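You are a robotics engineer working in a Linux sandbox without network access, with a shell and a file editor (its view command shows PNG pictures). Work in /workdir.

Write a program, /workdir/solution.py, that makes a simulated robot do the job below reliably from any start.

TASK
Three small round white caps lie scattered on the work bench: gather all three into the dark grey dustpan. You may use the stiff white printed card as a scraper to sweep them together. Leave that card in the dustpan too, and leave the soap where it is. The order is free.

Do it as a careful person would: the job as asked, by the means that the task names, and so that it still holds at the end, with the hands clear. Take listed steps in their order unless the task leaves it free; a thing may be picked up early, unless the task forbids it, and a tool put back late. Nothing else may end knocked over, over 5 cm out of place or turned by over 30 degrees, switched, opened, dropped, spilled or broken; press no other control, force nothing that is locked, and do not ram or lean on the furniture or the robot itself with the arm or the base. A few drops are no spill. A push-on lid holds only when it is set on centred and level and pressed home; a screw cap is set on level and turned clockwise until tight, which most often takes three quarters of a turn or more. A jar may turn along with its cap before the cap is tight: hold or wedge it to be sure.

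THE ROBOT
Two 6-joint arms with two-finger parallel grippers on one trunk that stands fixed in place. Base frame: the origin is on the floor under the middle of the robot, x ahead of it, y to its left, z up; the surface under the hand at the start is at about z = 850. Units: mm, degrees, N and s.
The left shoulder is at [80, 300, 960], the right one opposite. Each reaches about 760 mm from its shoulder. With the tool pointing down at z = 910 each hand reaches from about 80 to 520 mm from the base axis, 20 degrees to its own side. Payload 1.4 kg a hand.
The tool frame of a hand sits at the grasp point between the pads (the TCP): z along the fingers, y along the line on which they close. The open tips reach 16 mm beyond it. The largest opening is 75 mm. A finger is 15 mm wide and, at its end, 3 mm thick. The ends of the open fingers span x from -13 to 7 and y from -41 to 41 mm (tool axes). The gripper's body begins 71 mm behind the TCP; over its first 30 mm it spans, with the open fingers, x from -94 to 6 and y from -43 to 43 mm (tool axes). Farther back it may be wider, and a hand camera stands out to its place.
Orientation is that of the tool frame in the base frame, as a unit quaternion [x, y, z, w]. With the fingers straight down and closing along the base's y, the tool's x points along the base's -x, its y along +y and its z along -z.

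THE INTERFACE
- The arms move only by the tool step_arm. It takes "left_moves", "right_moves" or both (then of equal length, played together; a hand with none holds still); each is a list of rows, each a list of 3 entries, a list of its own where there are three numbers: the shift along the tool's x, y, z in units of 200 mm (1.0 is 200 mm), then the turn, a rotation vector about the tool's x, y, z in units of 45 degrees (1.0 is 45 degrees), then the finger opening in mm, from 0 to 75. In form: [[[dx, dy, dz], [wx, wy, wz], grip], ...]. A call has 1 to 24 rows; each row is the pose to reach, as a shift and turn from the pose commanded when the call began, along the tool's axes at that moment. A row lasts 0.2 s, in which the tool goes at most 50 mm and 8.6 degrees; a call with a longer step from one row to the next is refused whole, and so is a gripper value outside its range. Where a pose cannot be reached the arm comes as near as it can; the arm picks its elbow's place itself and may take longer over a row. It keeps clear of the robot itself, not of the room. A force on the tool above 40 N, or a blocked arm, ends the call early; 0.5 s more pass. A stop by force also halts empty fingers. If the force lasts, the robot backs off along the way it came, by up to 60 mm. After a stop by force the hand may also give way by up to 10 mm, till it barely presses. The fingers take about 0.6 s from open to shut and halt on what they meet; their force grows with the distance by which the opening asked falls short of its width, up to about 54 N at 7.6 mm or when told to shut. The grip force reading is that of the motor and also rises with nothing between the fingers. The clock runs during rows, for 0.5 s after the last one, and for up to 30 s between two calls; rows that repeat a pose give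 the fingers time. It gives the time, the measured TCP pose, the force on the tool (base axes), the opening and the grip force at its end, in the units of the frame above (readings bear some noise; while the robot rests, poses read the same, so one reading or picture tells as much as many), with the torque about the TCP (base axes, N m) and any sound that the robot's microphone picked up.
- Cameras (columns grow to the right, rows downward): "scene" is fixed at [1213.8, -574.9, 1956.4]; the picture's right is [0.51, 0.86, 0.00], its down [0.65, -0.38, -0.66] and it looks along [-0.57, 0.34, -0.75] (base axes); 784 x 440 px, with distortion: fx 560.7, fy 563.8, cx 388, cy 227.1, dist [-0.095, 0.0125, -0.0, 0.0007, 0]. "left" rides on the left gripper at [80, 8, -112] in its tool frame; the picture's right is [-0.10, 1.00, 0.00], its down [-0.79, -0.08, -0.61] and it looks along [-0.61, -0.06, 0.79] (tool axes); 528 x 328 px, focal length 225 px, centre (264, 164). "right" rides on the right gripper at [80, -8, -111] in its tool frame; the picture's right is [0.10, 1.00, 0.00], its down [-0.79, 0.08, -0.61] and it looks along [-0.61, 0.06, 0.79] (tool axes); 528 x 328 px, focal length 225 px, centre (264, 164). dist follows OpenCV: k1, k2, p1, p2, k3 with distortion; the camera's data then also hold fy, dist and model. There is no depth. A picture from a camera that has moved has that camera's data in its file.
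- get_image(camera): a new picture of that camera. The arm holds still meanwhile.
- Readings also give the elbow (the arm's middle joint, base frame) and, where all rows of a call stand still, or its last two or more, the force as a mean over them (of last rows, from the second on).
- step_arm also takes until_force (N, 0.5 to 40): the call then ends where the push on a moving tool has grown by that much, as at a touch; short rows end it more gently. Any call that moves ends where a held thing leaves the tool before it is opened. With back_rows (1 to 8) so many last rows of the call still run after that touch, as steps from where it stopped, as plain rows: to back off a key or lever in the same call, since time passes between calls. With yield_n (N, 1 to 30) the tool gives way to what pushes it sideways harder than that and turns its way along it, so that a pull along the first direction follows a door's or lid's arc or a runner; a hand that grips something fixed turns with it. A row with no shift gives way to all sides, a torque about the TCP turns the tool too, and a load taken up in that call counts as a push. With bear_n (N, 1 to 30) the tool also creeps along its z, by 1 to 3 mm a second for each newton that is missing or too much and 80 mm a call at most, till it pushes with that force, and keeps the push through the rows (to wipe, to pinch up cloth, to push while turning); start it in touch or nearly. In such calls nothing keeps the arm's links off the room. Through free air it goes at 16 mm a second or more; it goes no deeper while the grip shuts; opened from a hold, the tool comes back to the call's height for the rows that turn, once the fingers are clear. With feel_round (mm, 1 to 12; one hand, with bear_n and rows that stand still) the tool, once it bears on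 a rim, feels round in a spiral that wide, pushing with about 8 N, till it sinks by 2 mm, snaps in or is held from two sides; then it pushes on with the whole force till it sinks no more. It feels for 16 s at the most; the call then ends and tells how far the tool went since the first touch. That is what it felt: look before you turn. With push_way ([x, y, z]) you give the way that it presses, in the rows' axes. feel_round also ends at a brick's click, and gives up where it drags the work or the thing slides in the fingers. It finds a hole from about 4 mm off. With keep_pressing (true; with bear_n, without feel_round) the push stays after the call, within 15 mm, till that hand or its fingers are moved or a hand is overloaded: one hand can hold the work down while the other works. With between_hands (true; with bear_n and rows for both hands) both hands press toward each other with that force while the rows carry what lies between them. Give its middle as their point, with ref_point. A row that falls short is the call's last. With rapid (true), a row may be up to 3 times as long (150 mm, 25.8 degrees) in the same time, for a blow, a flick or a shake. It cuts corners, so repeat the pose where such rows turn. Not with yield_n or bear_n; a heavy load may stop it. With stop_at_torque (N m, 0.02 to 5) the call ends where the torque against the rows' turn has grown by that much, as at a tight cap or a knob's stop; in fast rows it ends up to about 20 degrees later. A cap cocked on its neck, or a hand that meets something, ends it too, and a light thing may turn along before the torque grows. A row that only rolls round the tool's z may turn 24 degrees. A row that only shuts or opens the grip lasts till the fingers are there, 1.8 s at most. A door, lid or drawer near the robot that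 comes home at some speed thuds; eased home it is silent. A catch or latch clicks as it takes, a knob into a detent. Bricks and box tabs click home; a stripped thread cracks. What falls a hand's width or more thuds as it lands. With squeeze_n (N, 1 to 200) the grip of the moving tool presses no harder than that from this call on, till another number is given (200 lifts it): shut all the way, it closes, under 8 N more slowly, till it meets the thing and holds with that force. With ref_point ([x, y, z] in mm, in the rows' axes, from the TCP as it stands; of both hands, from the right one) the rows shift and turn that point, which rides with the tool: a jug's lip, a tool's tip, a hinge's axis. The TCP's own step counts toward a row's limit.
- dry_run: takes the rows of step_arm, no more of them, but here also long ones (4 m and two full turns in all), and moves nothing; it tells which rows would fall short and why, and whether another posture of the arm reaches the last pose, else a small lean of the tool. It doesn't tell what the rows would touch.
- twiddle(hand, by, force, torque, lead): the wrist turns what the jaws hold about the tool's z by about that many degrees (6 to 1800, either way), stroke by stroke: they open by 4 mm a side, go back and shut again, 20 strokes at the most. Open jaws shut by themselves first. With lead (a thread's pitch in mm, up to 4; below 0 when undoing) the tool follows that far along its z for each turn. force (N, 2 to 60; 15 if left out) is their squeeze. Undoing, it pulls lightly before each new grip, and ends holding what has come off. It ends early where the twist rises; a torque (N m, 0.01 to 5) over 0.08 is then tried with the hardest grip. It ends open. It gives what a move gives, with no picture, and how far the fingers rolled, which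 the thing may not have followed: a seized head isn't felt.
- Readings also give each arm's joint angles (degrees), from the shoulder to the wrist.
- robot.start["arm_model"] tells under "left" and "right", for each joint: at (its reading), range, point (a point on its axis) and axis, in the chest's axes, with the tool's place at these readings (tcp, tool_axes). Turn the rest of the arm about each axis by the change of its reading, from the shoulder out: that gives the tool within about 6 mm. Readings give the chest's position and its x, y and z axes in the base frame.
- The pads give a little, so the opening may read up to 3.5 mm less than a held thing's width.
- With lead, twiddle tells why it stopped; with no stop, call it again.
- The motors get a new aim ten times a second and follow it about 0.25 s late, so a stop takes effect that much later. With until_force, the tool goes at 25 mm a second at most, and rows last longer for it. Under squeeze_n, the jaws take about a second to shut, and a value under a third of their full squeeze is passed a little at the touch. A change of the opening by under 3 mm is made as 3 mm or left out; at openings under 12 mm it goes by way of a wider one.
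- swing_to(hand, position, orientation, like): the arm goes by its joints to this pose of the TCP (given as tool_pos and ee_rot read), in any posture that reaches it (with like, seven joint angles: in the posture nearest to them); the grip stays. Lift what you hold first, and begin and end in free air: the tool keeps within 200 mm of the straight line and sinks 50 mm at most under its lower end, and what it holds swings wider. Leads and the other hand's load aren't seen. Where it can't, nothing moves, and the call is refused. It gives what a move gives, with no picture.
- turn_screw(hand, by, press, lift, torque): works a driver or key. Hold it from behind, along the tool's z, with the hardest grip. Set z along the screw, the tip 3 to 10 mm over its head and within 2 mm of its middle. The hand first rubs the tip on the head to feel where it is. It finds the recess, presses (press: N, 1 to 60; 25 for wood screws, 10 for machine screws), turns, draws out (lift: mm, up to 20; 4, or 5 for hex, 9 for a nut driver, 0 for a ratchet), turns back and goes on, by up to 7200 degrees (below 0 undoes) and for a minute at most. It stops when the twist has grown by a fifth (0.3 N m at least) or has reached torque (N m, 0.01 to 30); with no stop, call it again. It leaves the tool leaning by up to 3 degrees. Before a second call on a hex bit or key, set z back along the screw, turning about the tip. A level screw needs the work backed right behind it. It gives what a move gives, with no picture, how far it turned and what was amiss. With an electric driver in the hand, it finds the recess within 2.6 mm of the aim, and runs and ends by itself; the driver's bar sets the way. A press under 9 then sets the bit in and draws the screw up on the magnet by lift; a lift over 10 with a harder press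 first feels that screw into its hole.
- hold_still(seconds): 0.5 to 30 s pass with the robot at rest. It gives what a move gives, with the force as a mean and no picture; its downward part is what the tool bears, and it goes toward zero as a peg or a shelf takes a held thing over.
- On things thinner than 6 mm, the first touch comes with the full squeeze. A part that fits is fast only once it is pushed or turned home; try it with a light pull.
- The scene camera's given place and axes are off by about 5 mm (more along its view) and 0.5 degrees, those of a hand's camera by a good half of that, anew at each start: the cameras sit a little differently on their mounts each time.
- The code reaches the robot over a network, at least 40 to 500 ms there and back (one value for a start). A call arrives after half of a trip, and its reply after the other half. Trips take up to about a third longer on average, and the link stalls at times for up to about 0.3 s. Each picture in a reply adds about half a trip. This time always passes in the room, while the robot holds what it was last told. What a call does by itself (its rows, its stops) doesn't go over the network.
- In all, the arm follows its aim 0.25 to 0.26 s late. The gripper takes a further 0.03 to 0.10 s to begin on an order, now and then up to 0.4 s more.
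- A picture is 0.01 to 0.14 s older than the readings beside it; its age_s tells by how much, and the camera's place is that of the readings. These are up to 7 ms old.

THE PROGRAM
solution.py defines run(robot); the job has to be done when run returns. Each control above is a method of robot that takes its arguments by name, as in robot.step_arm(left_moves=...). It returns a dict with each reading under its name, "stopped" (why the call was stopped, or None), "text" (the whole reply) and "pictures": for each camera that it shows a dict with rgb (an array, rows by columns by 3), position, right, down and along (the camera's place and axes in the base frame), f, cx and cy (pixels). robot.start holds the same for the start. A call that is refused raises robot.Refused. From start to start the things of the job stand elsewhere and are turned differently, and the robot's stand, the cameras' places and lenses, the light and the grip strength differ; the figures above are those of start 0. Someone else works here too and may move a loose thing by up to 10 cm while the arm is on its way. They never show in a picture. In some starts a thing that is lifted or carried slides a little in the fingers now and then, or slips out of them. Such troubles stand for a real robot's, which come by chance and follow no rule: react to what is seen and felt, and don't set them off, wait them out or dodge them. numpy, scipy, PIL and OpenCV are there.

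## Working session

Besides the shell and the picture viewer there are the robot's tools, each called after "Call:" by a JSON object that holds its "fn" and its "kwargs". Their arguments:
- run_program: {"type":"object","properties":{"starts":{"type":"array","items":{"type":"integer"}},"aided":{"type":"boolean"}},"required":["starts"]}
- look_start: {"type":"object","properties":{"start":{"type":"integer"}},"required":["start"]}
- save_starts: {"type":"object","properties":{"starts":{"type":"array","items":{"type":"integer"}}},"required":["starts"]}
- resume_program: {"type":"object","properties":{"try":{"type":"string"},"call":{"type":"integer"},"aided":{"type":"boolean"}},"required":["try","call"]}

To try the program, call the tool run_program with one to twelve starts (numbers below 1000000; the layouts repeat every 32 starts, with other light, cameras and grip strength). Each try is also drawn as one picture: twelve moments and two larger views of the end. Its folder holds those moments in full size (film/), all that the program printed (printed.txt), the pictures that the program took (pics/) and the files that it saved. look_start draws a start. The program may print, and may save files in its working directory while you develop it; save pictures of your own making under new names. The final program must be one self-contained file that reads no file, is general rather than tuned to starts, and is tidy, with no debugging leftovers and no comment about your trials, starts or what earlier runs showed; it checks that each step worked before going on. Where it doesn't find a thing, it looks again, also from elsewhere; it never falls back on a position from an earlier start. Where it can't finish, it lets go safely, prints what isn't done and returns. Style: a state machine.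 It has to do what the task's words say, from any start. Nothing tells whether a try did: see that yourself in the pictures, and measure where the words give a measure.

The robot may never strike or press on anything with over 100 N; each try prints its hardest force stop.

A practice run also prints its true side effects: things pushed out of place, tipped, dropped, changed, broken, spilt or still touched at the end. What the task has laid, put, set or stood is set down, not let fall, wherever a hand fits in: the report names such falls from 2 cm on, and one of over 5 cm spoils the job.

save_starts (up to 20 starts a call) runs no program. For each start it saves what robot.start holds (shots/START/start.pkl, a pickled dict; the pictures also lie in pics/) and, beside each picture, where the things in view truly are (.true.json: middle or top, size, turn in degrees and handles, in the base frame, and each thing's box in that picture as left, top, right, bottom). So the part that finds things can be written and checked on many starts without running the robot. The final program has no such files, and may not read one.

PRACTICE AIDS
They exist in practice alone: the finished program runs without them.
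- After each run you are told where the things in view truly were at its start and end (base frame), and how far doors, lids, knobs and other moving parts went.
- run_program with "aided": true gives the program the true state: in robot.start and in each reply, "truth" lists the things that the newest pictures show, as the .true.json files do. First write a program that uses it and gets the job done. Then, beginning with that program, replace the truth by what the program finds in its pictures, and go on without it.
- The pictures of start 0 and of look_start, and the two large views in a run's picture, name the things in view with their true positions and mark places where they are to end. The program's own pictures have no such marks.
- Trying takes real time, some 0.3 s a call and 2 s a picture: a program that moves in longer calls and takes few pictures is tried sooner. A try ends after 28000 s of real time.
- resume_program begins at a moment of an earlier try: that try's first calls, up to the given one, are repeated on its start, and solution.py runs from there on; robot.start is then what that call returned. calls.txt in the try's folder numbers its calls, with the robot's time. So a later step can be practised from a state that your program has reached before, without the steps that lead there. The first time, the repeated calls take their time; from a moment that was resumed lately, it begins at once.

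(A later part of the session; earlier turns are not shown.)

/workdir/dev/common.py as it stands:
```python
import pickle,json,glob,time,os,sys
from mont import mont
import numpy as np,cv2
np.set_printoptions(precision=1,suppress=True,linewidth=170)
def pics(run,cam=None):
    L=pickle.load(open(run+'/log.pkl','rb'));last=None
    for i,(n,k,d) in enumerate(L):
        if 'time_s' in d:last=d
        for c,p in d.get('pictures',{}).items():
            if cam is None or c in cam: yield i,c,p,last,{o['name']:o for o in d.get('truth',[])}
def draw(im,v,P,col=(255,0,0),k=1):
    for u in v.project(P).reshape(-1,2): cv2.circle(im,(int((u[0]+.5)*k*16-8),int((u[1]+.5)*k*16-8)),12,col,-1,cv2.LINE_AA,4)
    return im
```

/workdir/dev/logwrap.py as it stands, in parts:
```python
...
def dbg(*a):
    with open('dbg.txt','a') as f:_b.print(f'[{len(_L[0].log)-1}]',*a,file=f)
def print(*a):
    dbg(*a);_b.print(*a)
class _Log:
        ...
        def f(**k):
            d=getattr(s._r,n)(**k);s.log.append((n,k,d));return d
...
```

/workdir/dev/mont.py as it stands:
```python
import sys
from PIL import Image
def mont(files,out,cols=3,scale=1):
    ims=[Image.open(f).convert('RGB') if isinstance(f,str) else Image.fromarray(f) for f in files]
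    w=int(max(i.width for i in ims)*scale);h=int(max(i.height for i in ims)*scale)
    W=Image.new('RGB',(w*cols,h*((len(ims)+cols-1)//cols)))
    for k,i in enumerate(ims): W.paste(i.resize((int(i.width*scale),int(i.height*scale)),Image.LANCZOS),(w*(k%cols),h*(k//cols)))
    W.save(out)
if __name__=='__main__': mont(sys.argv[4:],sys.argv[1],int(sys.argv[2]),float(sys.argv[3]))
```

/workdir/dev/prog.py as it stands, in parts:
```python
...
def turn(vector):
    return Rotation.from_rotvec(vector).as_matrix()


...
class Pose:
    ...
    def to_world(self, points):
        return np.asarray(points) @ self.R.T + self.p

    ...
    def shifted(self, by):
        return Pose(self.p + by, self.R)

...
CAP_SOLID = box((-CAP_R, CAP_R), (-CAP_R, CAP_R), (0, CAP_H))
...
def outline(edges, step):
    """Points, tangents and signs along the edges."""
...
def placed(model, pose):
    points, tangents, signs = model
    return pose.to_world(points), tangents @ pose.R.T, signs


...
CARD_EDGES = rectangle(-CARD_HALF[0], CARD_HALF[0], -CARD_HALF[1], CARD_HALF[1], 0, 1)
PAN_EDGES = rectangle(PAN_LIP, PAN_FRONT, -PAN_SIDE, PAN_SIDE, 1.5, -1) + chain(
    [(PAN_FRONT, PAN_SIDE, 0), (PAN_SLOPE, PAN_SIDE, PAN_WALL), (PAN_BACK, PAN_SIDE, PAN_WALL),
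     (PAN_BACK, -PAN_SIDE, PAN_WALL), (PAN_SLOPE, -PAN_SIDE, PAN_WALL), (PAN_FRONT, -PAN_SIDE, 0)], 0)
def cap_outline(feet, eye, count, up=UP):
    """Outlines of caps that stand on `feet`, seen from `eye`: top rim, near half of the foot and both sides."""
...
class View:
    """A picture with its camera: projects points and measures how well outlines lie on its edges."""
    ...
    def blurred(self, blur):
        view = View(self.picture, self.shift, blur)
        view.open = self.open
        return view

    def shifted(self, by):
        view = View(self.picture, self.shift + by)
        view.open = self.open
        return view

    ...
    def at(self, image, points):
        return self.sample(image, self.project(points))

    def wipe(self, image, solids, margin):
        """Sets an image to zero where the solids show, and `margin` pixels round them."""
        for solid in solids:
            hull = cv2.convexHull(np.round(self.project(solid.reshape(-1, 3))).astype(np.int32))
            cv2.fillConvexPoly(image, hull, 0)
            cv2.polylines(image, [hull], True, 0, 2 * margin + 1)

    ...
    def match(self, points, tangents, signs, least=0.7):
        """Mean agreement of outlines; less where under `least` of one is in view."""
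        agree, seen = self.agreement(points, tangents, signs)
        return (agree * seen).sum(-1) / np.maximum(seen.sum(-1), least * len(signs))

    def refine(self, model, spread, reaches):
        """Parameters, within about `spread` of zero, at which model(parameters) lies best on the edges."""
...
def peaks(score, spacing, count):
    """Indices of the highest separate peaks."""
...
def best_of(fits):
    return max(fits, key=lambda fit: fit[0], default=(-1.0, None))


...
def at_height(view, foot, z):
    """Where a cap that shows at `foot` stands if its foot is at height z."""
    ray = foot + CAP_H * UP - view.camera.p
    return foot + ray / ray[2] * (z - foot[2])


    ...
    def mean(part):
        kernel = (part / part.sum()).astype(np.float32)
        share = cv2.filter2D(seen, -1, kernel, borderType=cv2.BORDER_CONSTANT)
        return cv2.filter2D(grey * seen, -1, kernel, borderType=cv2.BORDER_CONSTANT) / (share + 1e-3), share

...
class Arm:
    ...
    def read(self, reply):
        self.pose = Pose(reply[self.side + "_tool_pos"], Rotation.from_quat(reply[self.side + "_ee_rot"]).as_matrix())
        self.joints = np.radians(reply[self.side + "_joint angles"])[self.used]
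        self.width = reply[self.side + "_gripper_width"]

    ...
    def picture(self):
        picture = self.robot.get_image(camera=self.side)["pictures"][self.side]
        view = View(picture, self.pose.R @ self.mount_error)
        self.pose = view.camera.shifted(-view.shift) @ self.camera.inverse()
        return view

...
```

Call:
{"fn": "run_program", "kwargs": {"starts": [106,21,53,64,96,99,84,100000,100018,100022,102,107]}}

```text
start 106: the program ran to its end; ended at 198 s after 133 calls; force stops 0; side effects: none; picture: runs/024_start106/film.png
truly, at the start (base frame, mm): lime shampoo cap middle [410.0, -30.0, 860.0], turned 90.0 degrees; dustpan middle [473.0, -417.0, 882.0], turned 83.0 degrees; gummy bottle cap middle [560.0, 120.0, 860.0], turned 90.0 degrees; musk shampoo cap middle [430.0, 90.0, 860.0], turned 90.0 degrees; shelf care card middle [550.0, -20.0, 914.0], turned 90.0 degrees; shea soap box middle [550.0, -20.0, 882.0], turned 90.0 degrees; self-inking stamp middle [670.0, -520.0, 894.0], turned -90.0 degrees; stamp's sprung foot middle [670.0, -520.0, 869.0], slid to -0.0 (shut 0.0, open 12.0); sticky herbal soap pack middle [730.0, -180.0, 878.0], turned 90.0 degrees; dusty rose soap pack middle [730.0, 195.0, 879.0], turned 90.0 degrees; dusty aqua soap pack middle [720.0, -50.0, 878.0], turned 90.0 degrees; dusty lemon soap pack middle [740.0, 80.0, 878.0], turned 90.0 degrees
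truly, at the end (base frame, mm): lime shampoo cap middle [461.0, -333.0, 864.0], turned 46.0 degrees; dustpan middle [474.0, -417.0, 882.0], turned 83.0 degrees; gummy bottle cap middle [426.0, -369.0, 864.0], turned -101.0 degrees; musk shampoo cap middle [393.0, -325.0, 864.0], turned 37.0 degrees; shelf care card middle [531.0, -366.0, 854.0], turned 83.0 degrees
truly, parts that move: stamp's sprung foot slides from 0 (shut) to 12 (open) mm: -0 at the start, -0 to -0 on the way, -0 at the end; scan key slides from 0 (shut) to 2 (open) mm: -0 at the start, -0 to -0 on the way, -0 at the end; kitchen scale tare button slides from 0 (shut) to 2 (open) mm: -0 at the start, -0 to -0 on the way, -0 at the end
Done: the three caps and the card lie in the dustpan.

start 21: the program ran to its end; ended at 245 s after 146 calls; force stops 0; side effects: none; picture: runs/024_start21/film.png
truly, at the start (base frame, mm): lime shampoo cap middle [360.0, 70.0, 860.0], turned 90.0 degrees; dustpan middle [405.0, -298.0, 882.0], turned 90.0 degrees; gummy bottle cap middle [510.0, 220.0, 860.0], turned 90.0 degrees; musk shampoo cap middle [380.0, 190.0, 860.0], turned 90.0 degrees; shelf care card middle [500.0, 80.0, 914.0], turned 90.0 degrees; shea soap box middle [500.0, 80.0, 882.0], turned 90.0 degrees; dusty rose soap pack middle [680.0, 295.0, 879.0], turned 90.0 degrees; self-inking stamp middle [620.0, -420.0, 894.0], turned -90.0 degrees; stamp's sprung foot middle [620.0, -420.0, 869.0], slid to -0.0 (shut 0.0, open 12.0); dusty lemon soap pack middle [690.0, 180.0, 878.0], turned 90.0 degrees; sticky herbal soap pack middle [680.0, -80.0, 878.0], turned 90.0 degrees; dusty aqua soap pack middle [670.0, 50.0, 878.0], turned 90.0 degrees; wad of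 shrink film middle [800.0, 353.0, 855.0], its own corners [[783.0, 341.0, 850.0], [818.0, 384.0, 858.0], [827.0, 362.0, 859.0], [775.0, 322.0, 852.0]], 24% lying open; scan key middle [800.0, -320.0, 879.0], slid to -0.0 (shut 0.0, open 2.0)
truly, at the end (base frame, mm): lime shampoo cap middle [375.0, -220.0, 864.0], turned 52.0 degrees; dustpan middle [405.0, -298.0, 882.0], turned 90.0 degrees; gummy bottle cap middle [338.0, -253.0, 864.0], turned -122.0 degrees; musk shampoo cap middle [309.0, -222.0, 864.0], turned 42.0 degrees; shelf care card middle [458.0, -241.0, 854.0], turned 92.0 degrees
truly, parts that move: stamp's sprung foot slides from 0 (shut) to 12 (open) mm: -0 at the start, -0 to -0 on the way, -0 at the end; scan key slides from 0 (shut) to 2 (open) mm: -0 at the start, -0 to -0 on the way, -0 at the end
Done: the three caps and the card lie in the dustpan.

start 53: the program ran to its end; ended at 193 s after 143 calls; force stops 0; side effects: none; picture: runs/024_start53/film.png
truly, at the start (base frame, mm): lime shampoo cap middle [360.0, 70.0, 860.0], turned 90.0 degrees; dustpan middle [405.0, -298.0, 882.0], turned 90.0 degrees; gummy bottle cap middle [510.0, 220.0, 860.0], turned 90.0 degrees; musk shampoo cap middle [380.0, 190.0, 860.0], turned 90.0 degrees; shelf care card middle [500.0, 80.0, 914.0], turned 90.0 degrees; shea soap box middle [500.0, 80.0, 882.0], turned 90.0 degrees; dusty rose soap pack middle [680.0, 295.0, 879.0], turned 90.0 degrees; self-inking stamp middle [620.0, -420.0, 894.0], turned -90.0 degrees; stamp's sprung foot middle [620.0, -420.0, 869.0], slid to -0.0 (shut 0.0, open 12.0); dusty lemon soap pack middle [690.0, 180.0, 878.0], turned 90.0 degrees; sticky herbal soap pack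 middle [680.0, -80.0, 878.0], turned 90.0 degrees; dusty aqua soap pack middle [670.0, 50.0, 878.0], turned 90.0 degrees; wad of shrink film middle [800.0, 353.0, 855.0], its own corners [[783.0, 341.0, 850.0], [818.0, 384.0, 858.0], [827.0, 362.0, 859.0], [775.0, 322.0, 852.0]], 24% lying open
truly, at the end (base frame, mm): lime shampoo cap middle [380.0, -219.0, 864.0], turned 51.0 degrees; dustpan middle [404.0, -296.0, 882.0], turned 89.0 degrees; gummy bottle cap middle [338.0, -256.0, 864.0], turned -74.0 degrees; musk shampoo cap middle [316.0, -224.0, 864.0], turned 36.0 degrees; shelf care card middle [457.0, -241.0, 854.0], turned 92.0 degrees
truly, parts that move: stamp's sprung foot slides from 0 (shut) to 12 (open) mm: -0 at the start, -0 to -0 on the way, -0 at the end; scan key slides from 0 (shut) to 2 (open) mm: -0 at the start, -0 to -0 on the way, -0 at the end
Done: the three caps and the card lie in the dustpan.

start 64: the program ran to its end; ended at 192 s after 146 calls; force stops 0; side effects: none; picture: runs/024_start64/film.png
truly, at the start (base frame, mm): lime shampoo cap middle [410.0, 20.0, 860.0], turned 90.0 degrees; dustpan middle [474.0, -362.0, 882.0], turned 80.0 degrees; gummy bottle cap middle [560.0, 170.0, 860.0], turned 90.0 degrees; musk shampoo cap middle [430.0, 140.0, 860.0], turned 90.0 degrees; shelf care card middle [550.0, 30.0, 914.0], turned 90.0 degrees; shea soap box middle [550.0, 30.0, 882.0], turned 90.0 degrees; self-inking stamp middle [670.0, -470.0, 894.0], turned -90.0 degrees; stamp's sprung foot middle [670.0, -470.0, 869.0], slid to -0.0 (shut 0.0, open 12.0); dusty rose soap pack middle [730.0, 245.0, 879.0], turned 90.0 degrees; sticky herbal soap pack middle [730.0, -130.0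, 878.0], turned 90.0 degrees; dusty lemon soap pack middle [740.0, 130.0, 878.0], turned 90.0 degrees; dusty aqua soap pack middle [720.0, 0.0, 878.0], turned 90.0 degrees
truly, at the end (base frame, mm): lime shampoo cap middle [465.0, -278.0, 864.0], turned 48.0 degrees; dustpan middle [474.0, -354.0, 882.0], turned 79.0 degrees; gummy bottle cap middle [424.0, -312.0, 864.0], turned -115.0 degrees; musk shampoo cap middle [406.0, -266.0, 864.0], turned 37.0 degrees; shelf care card middle [535.0, -309.0, 854.0], turned 75.0 degrees
truly, parts that move: stamp's sprung foot slides from 0 (shut) to 12 (open) mm: -0 at the start, -0 to -0 on the way, -0 at the end; scan key slides from 0 (shut) to 2 (open) mm: -0 at the start, -0 to -0 on the way, -0 at the end; kitchen scale tare button slides from 0 (shut) to 2 (open) mm: -0 at the start, -0 to -0 on the way, -0 at the end
Done: the three caps and the card lie in the dustpan.

start 96: the program ran to its end; ended at 282 s after 158 calls; force stops 0; side effects: none; picture: runs/024_start96/film.png
truly, at the start (base frame, mm): lime shampoo cap middle [410.0, 20.0, 860.0], turned 90.0 degrees; dustpan middle [474.0, -362.0, 882.0], turned 80.0 degrees; gummy bottle cap middle [560.0, 170.0, 860.0], turned 90.0 degrees; musk shampoo cap middle [430.0, 140.0, 860.0], turned 90.0 degrees; shelf care card middle [550.0, 30.0, 914.0], turned 90.0 degrees; shea soap box middle [550.0, 30.0, 882.0], turned 90.0 degrees; self-inking stamp middle [670.0, -470.0, 894.0], turned -90.0 degrees; stamp's sprung foot middle [670.0, -470.0, 869.0], slid to -0.0 (shut 0.0, open 12.0); dusty rose soap pack middle [730.0, 245.0, 879.0], turned 90.0 degrees; sticky herbal soap pack middle [730.0, -130.0, 878.0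], turned 90.0 degrees; dusty lemon soap pack middle [740.0, 130.0, 878.0], turned 90.0 degrees; dusty aqua soap pack middle [720.0, 0.0, 878.0], turned 90.0 degrees
truly, at the end (base frame, mm): lime shampoo cap middle [461.0, -271.0, 864.0], turned 48.0 degrees; dustpan middle [474.0, -356.0, 882.0], turned 79.0 degrees; gummy bottle cap middle [410.0, -304.0, 864.0], turned -84.0 degrees; musk shampoo cap middle [398.0, -262.0, 864.0], turned 42.0 degrees; shelf care card middle [536.0, -312.0, 854.0], turned 74.0 degrees
truly, parts that move: stamp's sprung foot slides from 0 (shut) to 12 (open) mm: -0 at the start, -0 to -0 on the way, -0 at the end; scan key slides from 0 (shut) to 2 (open) mm: -0 at the start, -0 to -0 on the way, -0 at the end; kitchen scale tare button slides from 0 (shut) to 2 (open) mm: -0 at the start, -0 to -0 on the way, -0 at the end
Done: the three caps and the card lie in the dustpan.

start 99: the program ran to its end; ended at 217 s after 143 calls; force stops 0; side effects: none; picture: runs/024_start99/film.png
truly, at the start (base frame, mm): lime shampoo cap middle [410.0, 70.0, 860.0], turned 90.0 degrees; dustpan middle [481.0, -204.0, 882.0], turned 77.0 degrees; gummy bottle cap middle [560.0, 220.0, 860.0], turned 90.0 degrees; musk shampoo cap middle [430.0, 190.0, 860.0], turned 90.0 degrees; shelf care card middle [550.0, 80.0, 914.0], turned 90.0 degrees; shea soap box middle [550.0, 80.0, 882.0], turned 90.0 degrees; dusty rose soap pack middle [730.0, 295.0, 879.0], turned 90.0 degrees; dusty lemon soap pack middle [740.0, 180.0, 878.0], turned 90.0 degrees; self-inking stamp middle [670.0, -420.0, 894.0], turned -90.0 degrees; stamp's sprung foot middle [670.0, -420.0, 869.0], slid to -0.0 (shut 0.0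, open 12.0); dusty aqua soap pack middle [720.0, 50.0, 878.0], turned 90.0 degrees
truly, at the end (base frame, mm): lime shampoo cap middle [476.0, -128.0, 864.0], turned 66.0 degrees; dustpan middle [481.0, -204.0, 882.0], turned 77.0 degrees; gummy bottle cap middle [406.0, -93.0, 864.0], turned -68.0 degrees; musk shampoo cap middle [432.0, -171.0, 864.0], turned 91.0 degrees; shelf care card middle [541.0, -156.0, 854.0], turned 78.0 degrees
truly, parts that move: stamp's sprung foot slides from 0 (shut) to 12 (open) mm: -0 at the start, -0 to -0 on the way, -0 at the end; scan key slides from 0 (shut) to 2 (open) mm: -0 at the start, -0 to -0 on the way, -0 at the end; kitchen scale tare button slides from 0 (shut) to 2 (open) mm: -0 at the start, -0 to -0 on the way, -0 at the end
Done: the three caps and the card lie in the dustpan.

start 84: the program ran to its end; ended at 234 s after 142 calls; force stops 0; side effects: none; picture: runs/024_start84/film.png
truly, at the start (base frame, mm): lime shampoo cap middle [460.0, 20.0, 860.0], turned 90.0 degrees; dustpan middle [550.0, -308.0, 882.0], turned 90.0 degrees; gummy bottle cap middle [610.0, 170.0, 860.0], turned 90.0 degrees; musk shampoo cap middle [480.0, 140.0, 860.0], turned 90.0 degrees; shelf care card middle [600.0, 30.0, 914.0], turned 90.0 degrees; shea soap box middle [600.0, 30.0, 882.0], turned 90.0 degrees; dusty rose soap pack middle [780.0, 245.0, 879.0], turned 90.0 degrees; dusty lemon soap pack middle [790.0, 130.0, 878.0], turned 90.0 degrees; self-inking stamp middle [720.0, -470.0, 894.0], turned -90.0 degrees; stamp's sprung foot middle [720.0, -470.0, 869.0], slid to -0.0 (shut 0.0, open 12.0)
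truly, at the end (base frame, mm): lime shampoo cap middle [532.0, -234.0, 864.0], turned 78.0 degrees; dustpan middle [550.0, -306.0, 882.0], turned 90.0 degrees; gummy bottle cap middle [495.0, -270.0, 864.0], turned -39.0 degrees; musk shampoo cap middle [463.0, -233.0, 864.0], turned 55.0 degrees; shelf care card middle [596.0, -251.0, 854.0], turned 90.0 degrees
truly, parts that move: stamp's sprung foot slides from 0 (shut) to 12 (open) mm: -0 at the start, -0 to -0 on the way, -0 at the end; scan key slides from 0 (shut) to 2 (open) mm: -0 at the start, -0 to -0 on the way, -0 at the end
Done: the three caps and the card lie in the dustpan.

start 100000: the program ran to its end; ended at 175 s after 130 calls; force stops 0; side effects: none; picture: runs/024_start100000/film.png
truly, at the start (base frame, mm): lime shampoo cap middle [410.0, 20.0, 860.0], turned 90.0 degrees; dustpan middle [474.0, -362.0, 882.0], turned 80.0 degrees; gummy bottle cap middle [560.0, 170.0, 860.0], turned 90.0 degrees; musk shampoo cap middle [430.0, 140.0, 860.0], turned 90.0 degrees; shelf care card middle [550.0, 30.0, 914.0], turned 90.0 degrees; shea soap box middle [550.0, 30.0, 882.0], turned 90.0 degrees; self-inking stamp middle [670.0, -470.0, 894.0], turned -90.0 degrees; stamp's sprung foot middle [670.0, -470.0, 869.0], slid to -0.0 (shut 0.0, open 12.0); dusty rose soap pack middle [730.0, 245.0, 879.0], turned 90.0 degrees; sticky herbal soap pack middle [730.0, -130.0, 878.0], turned 90.0 degrees; dusty lemon soap pack middle [740.0, 130.0, 878.0], turned 90.0 degrees; dusty aqua soap pack middle [720.0, 0.0, 878.0], turned 90.0 degrees
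truly, at the end (base frame, mm): lime shampoo cap middle [469.0, -279.0, 864.0], turned 48.0 degrees; dustpan middle [475.0, -360.0, 882.0], turned 80.0 degrees; gummy bottle cap middle [461.0, -325.0, 864.0], turned 22.0 degrees; musk shampoo cap middle [417.0, -303.0, 864.0], turned 36.0 degrees; shelf care card middle [537.0, -314.0, 854.0], turned 76.0 degrees
truly, parts that move: stamp's sprung foot slides from 0 (shut) to 12 (open) mm: -0 at the start, -0 to -0 on the way, -0 at the end; scan key slides from 0 (shut) to 2 (open) mm: -0 at the start, -0 to -0 on the way, -0 at the end; kitchen scale tare button slides from 0 (shut) to 2 (open) mm: -0 at the start, -0 to -0 on the way, -0 at the end; top pedestal drawer slides from 0 (shut) to 455 (open) mm: 0 at the start, 0 to 0 on the way, 0 at the end
Done: the three caps and the card lie in the dustpan.

start 100018: the program ran to its end; ended at 200 s after 141 calls; force stops 0; side effects: none; picture: runs/024_start100018/film.png
truly, at the start (base frame, mm): lime shampoo cap middle [410.0, 20.0, 860.0], turned 90.0 degrees; dustpan middle [476.0, -279.0, 882.0], turned 105.0 degrees; gummy bottle cap middle [560.0, 170.0, 860.0], turned 90.0 degrees; musk shampoo cap middle [430.0, 140.0, 860.0], turned 90.0 degrees; shelf care card middle [550.0, 30.0, 914.0], turned 90.0 degrees; shea soap box middle [550.0, 30.0, 882.0], turned 90.0 degrees; dusty rose soap pack middle [730.0, 245.0, 879.0], turned 90.0 degrees; dusty lemon soap pack middle [740.0, 130.0, 878.0], turned 90.0 degrees; self-inking stamp middle [670.0, -470.0, 894.0], turned -90.0 degrees; stamp's sprung foot middle [670.0, -470.0, 869.0], slid to -0.0 (shut 0.0, open 12.0); dusty aqua soap pack middle [720.0,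 0.0, 878.0], turned 90.0 degrees
truly, at the end (base frame, mm): lime shampoo cap middle [437.0, -221.0, 864.0], turned 79.0 degrees; dustpan middle [474.0, -278.0, 882.0], turned 105.0 degrees; gummy bottle cap middle [411.0, -278.0, 864.0], turned 22.0 degrees; musk shampoo cap middle [371.0, -236.0, 864.0], turned 83.0 degrees; shelf care card middle [508.0, -211.0, 854.0], turned 104.0 degrees
truly, parts that move: stamp's sprung foot slides from 0 (shut) to 12 (open) mm: -0 at the start, -0 to -0 on the way, -0 at the end; scan key slides from 0 (shut) to 2 (open) mm: -0 at the start, -0 to -0 on the way, -0 at the end; kitchen scale tare button slides from 0 (shut) to 2 (open) mm: -0 at the start, -0 to -0 on the way, -0 at the end
Done: the three caps and the card lie in the dustpan.

start 100022: the program ran to its end; ended at 197 s after 146 calls; force stops 0; side effects: none; picture: runs/024_start100022/film.png
truly, at the start (base frame, mm): lime shampoo cap middle [460.0, -30.0, 860.0], turned 90.0 degrees; dustpan middle [489.0, -374.0, 882.0], turned 85.0 degrees; gummy bottle cap middle [610.0, 120.0, 860.0], turned 90.0 degrees; musk shampoo cap middle [480.0, 90.0, 860.0], turned 90.0 degrees; shelf care card middle [600.0, -20.0, 914.0], turned 90.0 degrees; shea soap box middle [600.0, -20.0, 882.0], turned 90.0 degrees; self-inking stamp middle [720.0, -520.0, 894.0], turned -90.0 degrees; stamp's sprung foot middle [720.0, -520.0, 869.0], slid to -0.0 (shut 0.0, open 12.0); dusty rose soap pack middle [780.0, 195.0, 879.0], turned 90.0 degrees; sticky herbal soap pack middle [780.0, -180.0, 878.0], turned 90.0 degrees; dusty aqua soap pack middle [770.0, -50.0, 878.0], turned 90.0 degrees
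truly, at the end (base frame, mm): lime shampoo cap middle [473.0, -296.0, 864.0], turned 54.0 degrees; dustpan middle [487.0, -372.0, 882.0], turned 84.0 degrees; gummy bottle cap middle [415.0, -327.0, 864.0], turned -85.0 degrees; musk shampoo cap middle [407.0, -294.0, 864.0], turned 44.0 degrees; shelf care card middle [542.0, -320.0, 854.0], turned 83.0 degrees
truly, parts that move: stamp's sprung foot slides from 0 (shut) to 12 (open) mm: -0 at the start, -0 to -0 on the way, -0 at the end
Done: the three caps and the card lie in the dustpan.

start 102: the program ran to its end; ended at 212 s after 147 calls; force stops 0; side effects: none; picture: runs/024_start102/film.png
truly, at the start (base frame, mm): lime shampoo cap middle [460.0, 70.0, 860.0], turned 90.0 degrees; dustpan middle [503.0, -374.0, 882.0], turned 78.0 degrees; gummy bottle cap middle [610.0, 220.0, 860.0], turned 90.0 degrees; musk shampoo cap middle [480.0, 190.0, 860.0], turned 90.0 degrees; shelf care card middle [600.0, 80.0, 914.0], turned 90.0 degrees; shea soap box middle [600.0, 80.0, 882.0], turned 90.0 degrees; dusty rose soap pack middle [780.0, 295.0, 879.0], turned 90.0 degrees; dusty lemon soap pack middle [790.0, 180.0, 878.0], turned 90.0 degrees; self-inking stamp middle [720.0, -420.0, 894.0], turned -90.0 degrees; stamp's sprung foot middle [720.0, -420.0, 869.0], slid to -0.0 (shut 0.0, open 12.0); dusty aqua soap pack middle [770.0, 50.0, 878.0], turned 90.0 degrees
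truly, at the end (base frame, mm): lime shampoo cap middle [507.0, -301.0, 864.0], turned 45.0 degrees; dustpan middle [506.0, -376.0, 882.0], turned 79.0 degrees; gummy bottle cap middle [476.0, -352.0, 864.0], turned 86.0 degrees; musk shampoo cap middle [440.0, -288.0, 864.0], turned 32.0 degrees; shelf care card middle [566.0, -329.0, 854.0], turned 79.0 degrees
truly, parts that move: stamp's sprung foot slides from 0 (shut) to 12 (open) mm: -0 at the start, -0 to -0 on the way, -0 at the end; scan key slides from 0 (shut) to 2 (open) mm: -0 at the start, -0 to -0 on the way, -0 at the end; top pedestal drawer slides from 0 (shut) to 455 (open) mm: 0 at the start, 0 to 0 on the way, 0 at the end
Done: the three caps and the card lie in the dustpan.

start 107: the program ran to its end; ended at 179 s after 122 calls; force stops 0; side effects: none; picture: runs/024_start107/film.png
truly, at the start (base frame, mm): lime shampoo cap middle [410.0, -30.0, 860.0], turned 90.0 degrees; dustpan middle [500.0, -358.0, 882.0], turned 90.0 degrees; gummy bottle cap middle [560.0, 120.0, 860.0], turned 90.0 degrees; musk shampoo cap middle [430.0, 90.0, 860.0], turned 90.0 degrees; shelf care card middle [550.0, -20.0, 914.0], turned 90.0 degrees; shea soap box middle [550.0, -20.0, 882.0], turned 90.0 degrees; self-inking stamp middle [670.0, -520.0, 894.0], turned -90.0 degrees; stamp's sprung foot middle [670.0, -520.0, 869.0], slid to -0.0 (shut 0.0, open 12.0); dusty rose soap pack middle [730.0, 195.0, 879.0], turned 90.0 degrees; sticky herbal soap pack middle [730.0, -180.0, 878.0], turned 90.0 degrees; dusty aqua soap pack middle [720.0, -50.0, 878.0], turned 90.0 degrees; dusty lemon soap pack middle [740.0, 80.0, 878.0], turned 90.0 degrees
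truly, at the end (base frame, mm): lime shampoo cap middle [489.0, -294.0, 864.0], turned 53.0 degrees; dustpan middle [500.0, -365.0, 882.0], turned 90.0 degrees; gummy bottle cap middle [461.0, -344.0, 864.0], turned -46.0 degrees; musk shampoo cap middle [424.0, -296.0, 864.0], turned 44.0 degrees; shelf care card middle [550.0, -308.0, 854.0], turned 91.0 degrees
truly, parts that move: stamp's sprung foot slides from 0 (shut) to 12 (open) mm: -0 at the start, -0 to -0 on the way, -0 at the end; scan key slides from 0 (shut) to 2 (open) mm: -0 at the start, -0 to -0 on the way, -0 at the end; kitchen scale tare button slides from 0 (shut) to 2 (open) mm: -0 at the start, -0 to -0 on the way, -0 at the end
Done: the three caps and the card lie in the dustpan.
```

```bash
cd /workdir/dev; cat > t27.py <<'E'
from prog import *
from common import *
import re,ast
def find_contents(view, spot, feet, card, half):
    card_model = placed(outline(CARD_EDGES, 6), card)
    def model(x):
        change = Pose(spot + x[:3], turn(np.radians(x[3:]))) @ Pose(-spot)
        parts = [placed(card_model, change)] + [cap_outline(change.to_world(foot), view.camera.p, 48, change.R[:, 2]) for foot in feet]
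        return [np.concatenate(both) for both in zip(*parts)]
    steps = np.arange(-half, half + 0.1, 3.0)
    shifts = np.stack(np.meshgrid(steps, steps, [-10.,-5,0,5,10], indexing="ij"), -1)
    points, tangents, signs = model(np.zeros(6))
    soft = view.blurred(2.0)
    score = np.array([soft.match(points + plane[..., None, :], tangents, signs,.4) for plane in shifts])
    fits = []
    for index in peaks(score, 2, 4):
        x0=np.r_[shifts[index],0,0,0]
        x = x0+view.refine(lambda x: model(x0+x), (8, 8, 5, 2,2,3), (8, 5, 3, 1.5, 1.5))
        fits.append((view.match(*model(x),.4), x))
    s,x=best_of(fits)
    return s,x,model
def cases(pat):
  for run in sorted(glob.glob(pat)):
    L=pickle.load(open(run+'/log.pkl','rb'));T=open(run+'/dbg.txt').read()
    for i,(n,k,d) in enumerate(L):
        if n!='hover':continue
        v=View(d['view'][0],d['view'][1]);v.open=d['view'][2].copy()
        pose,held,card,pan=(Pose(*d[x]) for x in('pose','held','card','pan'))
        v.wipe(v.open,[CAP_SOLID+pose.to_world(held.p)],3)
        nxt=[(int(m[1]),ast.literal_eval(m[2])) for m in re.finditer(r'\[(\d+)\] caps (\[.*\])',T) if int(m[1])>i][0][1]
        old=d['feet']
        c=[np.array(p) for s,p in nxt if s>.4 and all(np.hypot(*(p-f[:2]))>15 for f in old)]
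        e=min((p-d['foot'][:2] for p in c),key=np.linalg.norm)
        st=[np.array(m[2].split(),float) for m in re.finditer(r'\[(\d+)\] set [-\d.]+ \[(.*?)\]',T) if int(m[1])>i][0]
        yield run,i,v,d,pose,held,card,pan,e,st
if __name__=='__main__':
  R=[];ims=[]
  for run,i,v,d,pose,held,card,pan,e,st in cases('../runs/024*'):
    o=d['offset'];t=time.time()
    s,x,model=find_contents(v,d['foot']+o,[f+o for f in d['feet']],card.shifted(o),33)
    seen=v.at(v.open,model(x)[0]).mean()
    print(run[13:],len(d['feet']),'%.2f seen %.2f'%(s,seen),x,'err',e,'left',e+x[:2],'set',st[:2],'res',e+x[:2]-st[:2])
    R.append((np.hypot(*e),np.hypot(*(e+x[:2])),np.hypot(*(e+x[:2]-st[:2]))))
    ims.append(draw(v.picture['rgb'][...,:3].copy(),v,model(x)[0]))
  print(np.percentile(R,[50,90,100],axis=0))
  cv2.imwrite('/tmp/m.png',np.vstack([np.hstack(ims[i:i+3]) for i in range(0,12,3)])[...,::-1])
E
python3 t27.py
```

```text
tart100000 0 0.89 seen 0.58 [  1.6 -12.9   4.5   1.4  -1.4   3. ] err [-5.6 16.6] left [-4.   3.6] set [2.4 4.4] res [-6.4 -0.8]
tart100000 1 0.60 seen 0.35 [  4.3 -15.2  -1.3   2.5  -3.    3.2] err [ 0.2 12.6] left [ 4.5 -2.6] set [4.7 4. ] res [-0.2 -6.6]
tart100000 2 0.79 seen 0.84 [ -1.7 -16.5   1.7   2.6   0.7  -1.3] err [ 0.8 15.7] left [-0.9 -0.9] set [2.5 6.1] res [-3.4 -7. ]
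tart100018 0 0.85 seen 0.61 [-6.5  4.1 10.1  1.2  2.9  0.6] err [-4.2 -7.8] left [-10.8  -3.7] set [-0.2  3.9] res [-10.6  -7.6]
tart100018 1 0.45 seen 0.25 [ 30.4   2.3 -12.3   1.9  -3.7  -1.6] err [-4.9 -1. ] left [25.5  1.3] set [-1.3  4. ] res [26.8 -2.7]
tart100018 2 0.76 seen 0.74 [ 7.2  9.2  8.  -0.4  3.  -2.2] err [-12.1  -7.9] left [-4.8  1.3] set [-1.7  2.1] res [-3.1 -0.8]
tart100022 0 0.91 seen 0.57 [-1.9 -2.1  9.1  1.9  1.2 -1.9] err [-6.9  5.5] left [-8.8  3.4] set [1.1 3.3] res [-9.9  0.1]
tart100022 1 0.64 seen 0.40 [ 5.2  0.6 -2.5  5.3 -4.7 -2. ] err [-6.3  2.7] left [-1.2  3.4] set [4.4 4.7] res [-5.6 -1.3]
tart100022 2 0.84 seen 0.89 [  7.8 -13.9   6.7   2.5   1.3  -2.2] err [-10.5  21.6] left [-2.7  7.7] set [-1.   5.3] res [-1.7  2.4]
tart102 0 0.74 seen 0.60 [-19.7 -32.4   9.6  -2.7   0.2   2.2] err [3.2 2.5] left [-16.6 -29.8] set [ 1.3 -2.2] res [-17.9 -27.6]
tart102 1 0.63 seen 0.29 [-7.1 -3.3  7.6  2.  -2.6  3.5] err [-0.1  1.1] left [-7.2 -2.2] set [ 4.3 -2.4] res [-11.5   0.2]
tart102 2 0.74 seen 0.62 [ -5.9 -15.7   9.7  -4.4  -0.7  -0.4] err [-0.1 -1.7] left [ -6.  -17.4] set [ 2.4 -8.4] res [-8.4 -9. ]
tart106 0 0.88 seen 0.55 [  4.9 -16.5   2.5   0.9  -2.3   0.8] err [-8.1 14.8] left [-3.2 -1.7] set [2.  1.9] res [-5.2 -3.6]
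tart106 1 0.43 seen 0.19 [  9.8 -19.4  -1.1   1.5  -2.2   0.5] err [-4.3 14.7] left [ 5.5 -4.7] set [6.3 1. ] res [-0.8 -5.7]
tart106 2 0.76 seen 0.93 [  0.7 -21.5   5.2   0.2  -1.9   0. ] err [-0.1 27.3] left [0.6 5.8] set [3.7 5.3] res [-3.1  0.5]
tart107 0 0.84 seen 0.58 [-15.5  -0.7  10.2  -1.1   2.7   1.8] err [ 5.  -6.7] left [-10.5  -7.3] set [-1.1 -5.4] res [-9.4 -1.9]
tart107 1 0.45 seen 0.24 [-15.1  -3.3  -5.8   1.2  -4.5   1.9] err [ 9.7 -0.9] left [-5.4 -4.2] set [-2.3 -1.8] res [-3.1 -2.4]
tart107 2 0.83 seen 0.66 [-14.9   0.5   7.8  -2.    3.7   0.9] err [12.   1.7] left [-2.9  2.2] set [-2.7  1.9] res [-0.2  0.3]
tart21 0 0.87 seen 0.64 [ 5.9 -6.3 10.   4.9  2.  -4.9] err [-13.2  12.2] left [-7.3  6. ] set [3.7 4.5] res [-11.    1.5]
tart21 1 0.70 seen 0.44 [ -0.8 -12.4  11.5   5.6   1.2  -1.7] err [-9.8  7.8] left [-10.6  -4.6] set [6.4 4.4] res [-17.  -9.]
tart21 2 0.74 seen 0.88 [ 15.6 -22.5   2.1   2.7  -2.4  -4.4] err [-15.4  27.8] left [0.3 5.3] set [-0.8 10.6] res [ 1.1 -5.3]
tart53 0 0.92 seen 0.64 [ 7.9 -7.4  3.6  5.2  0.5 -4.8] err [-12.6   9.2] left [-4.7  1.8] set [3.8 4. ] res [-8.5 -2.2]
tart53 1 0.74 seen 0.44 [-8.1  1.7 15.   4.   1.7 -4.9] err [-7.5  3.9] left [-15.6   5.5] set [5.3 7.4] res [-20.9  -1.9]
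tart53 2 0.73 seen 0.90 [ 18.8 -17.2   0.9   2.3  -1.1  -6. ] err [-17.4  22.7] left [1.4 5.5] set [2.7 6.1] res [-1.3 -0.6]
tart64 0 0.91 seen 0.56 [ 6.2 -7.6  2.3  1.2 -2.4  3.5] err [-7.6 12. ] left [-1.4  4.4] set [1.9 7.1] res [-3.3 -2.7]
tart64 1 0.65 seen 0.29 [ 1.4 -1.7  2.5  1.5 -2.3  3.4] err [0.5 8.8] left [1.9 7.1] set [5.  7.3] res [-3.1 -0.2]
tart64 2 0.79 seen 0.89 [ 5.8 -9.7  7.4  3.3  0.1  2.9] err [-5.8 17.3] left [-0.   7.6] set [-0.2  9. ] res [ 0.2 -1.4]
tart84 0 0.91 seen 0.53 [-4.8 -1.9  8.7 -0.1  0.7 -0.3] err [-3.7  6. ] left [-8.6  4.2] set [2.7 1.6] res [-11.3   2.6]
tart84 1 0.69 seen 0.43 [-0.7 -4.5  5.1  0.6 -0.4  0.4] err [-3.5  4.1] left [-4.2 -0.3] set [0.9 0.4] res [-5.1 -0.7]
tart84 2 0.77 seen 0.91 [  4.1 -11.2   6.6   0.2  -0.6   0.5] err [-7.4 17.3] left [-3.3  6.1] set [-1.1  8.6] res [-2.2 -2.5]
tart96 0 0.95 seen 0.59 [ 10.5 -15.7   3.    1.2  -1.9   4. ] err [-10.7  19.8] left [-0.2  4.1] set [2.4 8.7] res [-2.6 -4.6]
tart96 1 0.67 seen 0.29 [  7.9 -10.5   3.    1.5  -2.    3.8] err [-2.2 12.5] left [5.6 1.9] set [5.8 8.1] res [-0.2 -6.2]
tart96 2 0.85 seen 0.63 [ 4.1 -9.4  7.   3.4  0.5  2.4] err [ 0.8 23.3] left [ 4.9 13.9] set [3.5 9.7] res [1.4 4.2]
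tart99 0 0.91 seen 0.64 [ 4.8 -6.1  3.2  0.1 -1.4 -0. ] err [-4.7  7. ] left [0.1 0.9] set [3.8 0.2] res [-3.7  0.7]
tart99 1 0.93 seen 0.43 [ 2.7 -7.6  3.7 -0.7 -0.8  0.1] err [-2.8  3.7] left [-0.1 -3.9] set [ 1.2 -2.4] res [-1.3 -1.5]
tart99 2 0.76 seen 0.35 [  4.  -16.8  11.1  -0.2  -1.   -0.3] err [-6.4 26.3] left [-2.5  9.5] set [-0.6  6.3] res [-1.9  3.2]
[[12.6  6.9  5.7]
 [25.5 15.7 16.1]
 [31.8 34.1 32.9]]
```

View /tmp/m.png

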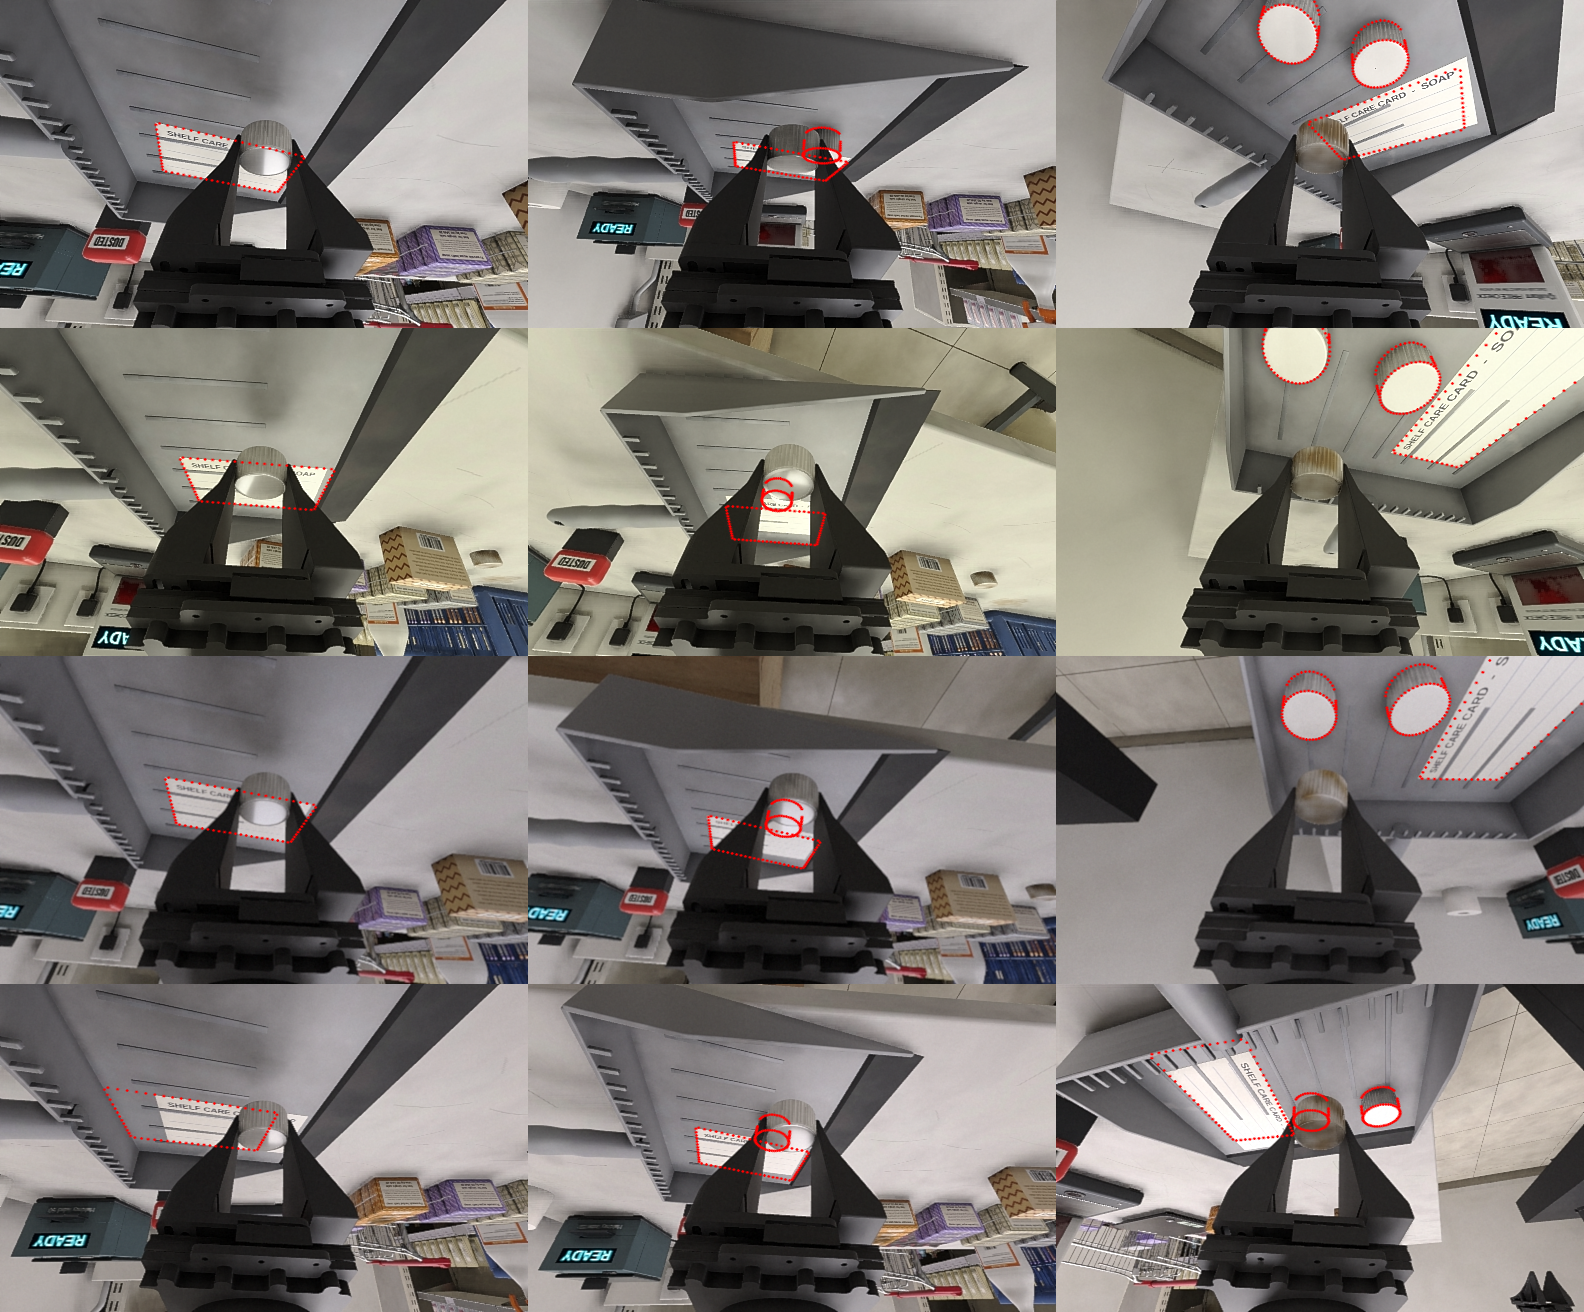

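```bash
cd /workdir/dev; cat > t28.py <<'E'
from t27 import *
def find_contents(view, spot, pan, feet, card, half,sp=8,zs=(-10.,-5,0,5,10),spread=(8, 8, 5, 2,2,3)):
    fixed = [placed(outline(PAN_EDGES, sp), pan),placed(outline(CARD_EDGES, 6), card)]
    def model(x):
        change = Pose(spot + x[:3], turn(np.radians(x[3:]))) @ Pose(-spot)
        parts = [placed(f, change) for f in fixed] + [cap_outline(change.to_world(foot), view.camera.p, 48, change.R[:, 2]) for foot in feet]
        return [np.concatenate(both) for both in zip(*parts)]
    steps = np.arange(-half, half + 0.1, 3.0)
    shifts = np.stack(np.meshgrid(steps, steps, zs, indexing="ij"), -1)
    points, tangents, signs = model(np.zeros(6))
    soft = view.blurred(2.5)
    score = np.array([soft.match(points + plane[..., None, :], tangents, signs,.3) for plane in shifts])
    fits = []
    for index in peaks(score, 2, 5):
        x0=np.r_[shifts[index],0,0,0]
        x = x0+view.refine(lambda x: model(x0+x), spread, (12,8, 5, 3, 1.5, 1.5))
        fits.append((view.match(*model(x),.3), x))
    s,x=best_of(fits)
    return s,x,model
if __name__=='__main__':
  R=[];ims=[]
  for run,i,v,d,pose,held,card,pan,e,st in cases('../runs/024*'):
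    o=d['offset'];t=time.time()
    card=Pose(at_height(Pose,0,0) if 0 else card.p,card.R)
    s,x,model=find_contents(v,d['foot']+o,pan.shifted(o),[f+o for f in d['feet']],card.shifted(o),33)
    seen=v.at(v.open,model(x)[0]).mean()
    print(run[13:],len(d['feet']),'%.2f seen %.2f'%(s,seen),x,'err',e,'left',e+x[:2],'res',e+x[:2]-st[:2],'%.1f'%(time.time()-t))
    R.append((np.hypot(*e),np.hypot(*(e+x[:2])),np.hypot(*(e+x[:2]-st[:2]))))
    ims.append(draw(v.picture['rgb'][...,:3].copy(),v,model(x)[0]))
  print(np.percentile(R,[50,90,100],axis=0))
  cv2.imwrite('/tmp/m.png',np.vstack([np.hstack(ims[i:i+3]) for i in range(0,12,3)])[...,::-1])
E
python3 t28.py
```

```text
tart100000 0 0.73 seen 0.52 [ 4.7 -9.8  0.8 -0.8 -2.6  2. ] err [-5.6 16.6] left [-0.9  6.7] res [-3.3  2.3] 0.4
tart100000 1 0.55 seen 0.46 [ 30.2 -13.8   1.7  -1.3  -1.1   0.9] err [ 0.2 12.6] left [30.4 -1.2] res [25.7 -5.2] 0.6
tart100000 2 0.74 seen 0.74 [  1.7 -14.1   2.    1.3  -0.4   3.2] err [ 0.8 15.7] left [2.4 1.6] res [-0.1 -4.5] 0.9
tart100018 0 0.85 seen 0.52 [ 1.1  5.9  1.4 -0.2  0.4 -0.1] err [-4.2 -7.8] left [-3.2 -1.9] res [-3.  -5.8] 0.3
tart100018 1 0.89 seen 0.33 [ 0.5  5.2  1.4 -0.6  0.9  0.3] err [-4.9 -1. ] left [-4.4  4.2] res [-3.1  0.2] 0.6
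tart100018 2 0.73 seen 0.56 [ 8.2  9.4  5.5  1.6  3.  -1.3] err [-12.1  -7.9] left [-3.9  1.4] res [-2.2 -0.7] 0.9
tart100022 0 0.77 seen 0.50 [ 2.7 -3.1  2.2 -0.4 -0.7 -1.5] err [-6.9  5.5] left [-4.2  2.4] res [-5.3 -0.9] 0.3
tart100022 1 0.59 seen 0.49 [ 3.5  2.   0.9 -1.5 -0.1 -0.7] err [-6.3  2.7] left [-2.9  4.7] res [-7.3 -0. ] 0.6
tart100022 2 0.80 seen 0.63 [  8.  -14.1   6.6   2.3   1.2  -2.1] err [-10.5  21.6] left [-2.5  7.5] res [-1.5  2.2] 0.9
tart102 0 0.85 seen 0.51 [-7.6 -3.  -0.7 -5.2 -1.1  3.5] err [3.2 2.5] left [-4.5 -0.4] res [-5.8  1.8] 0.3
tart102 1 0.83 seen 0.53 [-3.6 -4.5  1.1 -3.4 -1.5  4.3] err [-0.1  1.1] left [-3.7 -3.4] res [-8. -1.] 0.6
tart102 2 0.50 seen 0.66 [ -6.6 -13.1   5.2  -1.7  -2.4  -1.3] err [-0.1 -1.7] left [ -6.7 -14.8] res [-9.1 -6.4] 0.9
tart106 0 0.85 seen 0.48 [  6.7 -12.9   0.2  -1.4  -3.   -0.5] err [-8.1 14.8] left [-1.3  1.8] res [-3.3 -0.1] 0.3
tart106 1 0.83 seen 0.43 [  8.2 -13.1  -2.2  -1.3  -2.7  -0.6] err [-4.3 14.7] left [3.9 1.6] res [-2.4  0.6] 0.6
tart106 2 0.76 seen 0.70 [  1.4 -20.8   5.4   0.6  -1.7   0.5] err [-0.1 27.3] left [1.3 6.5] res [-2.4  1.2] 0.9
tart107 0 0.68 seen 0.51 [-9.6  2.8  1.9 -4.5  2.   1.1] err [ 5.  -6.7] left [-4.5 -3.9] res [-3.4  1.5] 0.3
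tart107 1 0.71 seen 0.45 [-9.1  0.8 -1.7 -3.6  1.2  0.5] err [ 9.7 -0.9] left [ 0.5 -0.1] res [2.8 1.7] 0.6
tart107 2 0.83 seen 0.52 [-14.4   0.2   6.8  -1.5   3.3   1.4] err [12.   1.7] left [-2.3  2. ] res [0.4 0.1] 0.9
tart21 0 0.61 seen 0.62 [ 8.9 -4.6 -1.1  1.1 -1.3 -4. ] err [-13.2  12.2] left [-4.3  7.7] res [-8.   3.2] 0.3
tart21 1 0.57 seen 0.59 [ 0.3 -8.8  5.3  1.5  0.1 -2.4] err [-9.8  7.8] left [-9.6 -1. ] res [-16.   -5.4] 0.6
tart21 2 0.77 seen 0.67 [ 13.6 -22.1   2.5   4.4  -1.4  -6.8] err [-15.4  27.8] left [-1.8  5.8] res [-1.  -4.8] 0.9
tart53 0 0.64 seen 0.63 [ 4.3 -3.4  0.6 -0.3 -1.4 -4.5] err [-12.6   9.2] left [-8.2  5.8] res [-12.    1.8] 0.3
tart53 1 0.70 seen 0.60 [ 5.4  0.3 -0.1  2.  -1.  -3.9] err [-7.5  3.9] left [-2.1  4.2] res [-7.4 -3.2] 0.6
tart53 2 0.78 seen 0.67 [ 17.1 -16.6   1.7   4.2  -1.3  -8.1] err [-17.4  22.7] left [-0.3  6.1] res [-3.  0.] 0.9
tart64 0 0.84 seen 0.51 [ 6.9 -6.2  0.4 -0.8 -2.8  3.1] err [-7.6 12. ] left [-0.8  5.8] res [-2.7 -1.3] 0.3
tart64 1 0.76 seen 0.53 [ 1.5 -1.6  1.1 -0.8 -2.1  3.8] err [0.5 8.8] left [2.1 7.2] res [-2.9 -0.1] 0.6
tart64 2 0.73 seen 0.64 [ 5.5 -9.5  7.7  3.1  0.2  2.6] err [-5.8 17.3] left [-0.3  7.7] res [-0.1 -1.3] 0.9
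tart84 0 0.80 seen 0.50 [ 0.8 -2.2  0.7 -2.5 -0.5  0.3] err [-3.7  6. ] left [-2.9  3.8] res [-5.6  2.2] 0.3
tart84 1 0.71 seen 0.57 [ 1.2 -5.3  2.5 -0.3 -0.9  1. ] err [-3.5  4.1] left [-2.3 -1.1] res [-3.2 -1.5] 0.6
tart84 2 0.80 seen 0.71 [  3.4 -10.3   8.3  -0.1  -0.2   0.4] err [-7.4 17.3] left [-3.9  6.9] res [-2.8 -1.7] 0.9
tart96 0 0.84 seen 0.49 [ 11.2 -13.1   1.5  -0.6  -2.6   3. ] err [-10.7  19.8] left [0.5 6.7] res [-1.9 -2. ] 0.3
tart96 1 0.80 seen 0.52 [ 9.2 -8.1  1.3 -0.2 -2.1  3.4] err [-2.2 12.5] left [6.9 4.3] res [ 1.1 -3.8] 0.6
tart96 2 0.76 seen 0.49 [  4.4 -10.4   4.1   4.5  -1.2   3.1] err [ 0.8 23.3] left [ 5.1 12.9] res [1.6 3.2] 0.9
tart99 0 0.76 seen 0.59 [ 4.8 -6.2  2.1 -1.6 -1.3  0. ] err [-4.7  7. ] left [0.1 0.9] res [-3.7  0.7] 0.3
tart99 1 0.77 seen 0.58 [ 2.2 -8.3  3.4 -2.4 -1.7  0.2] err [-2.8  3.7] left [-0.6 -4.5] res [-1.8 -2.1] 0.6
tart99 2 0.80 seen 0.52 [  4.8 -19.7   8.1  -0.5  -1.9   0.7] err [-6.4 26.3] left [-1.6  6.6] res [-1.   0.3] 0.9
[[12.6  6.   3.7]
 [25.5  9.9  9.9]
 [31.8 30.4 26.2]]
```

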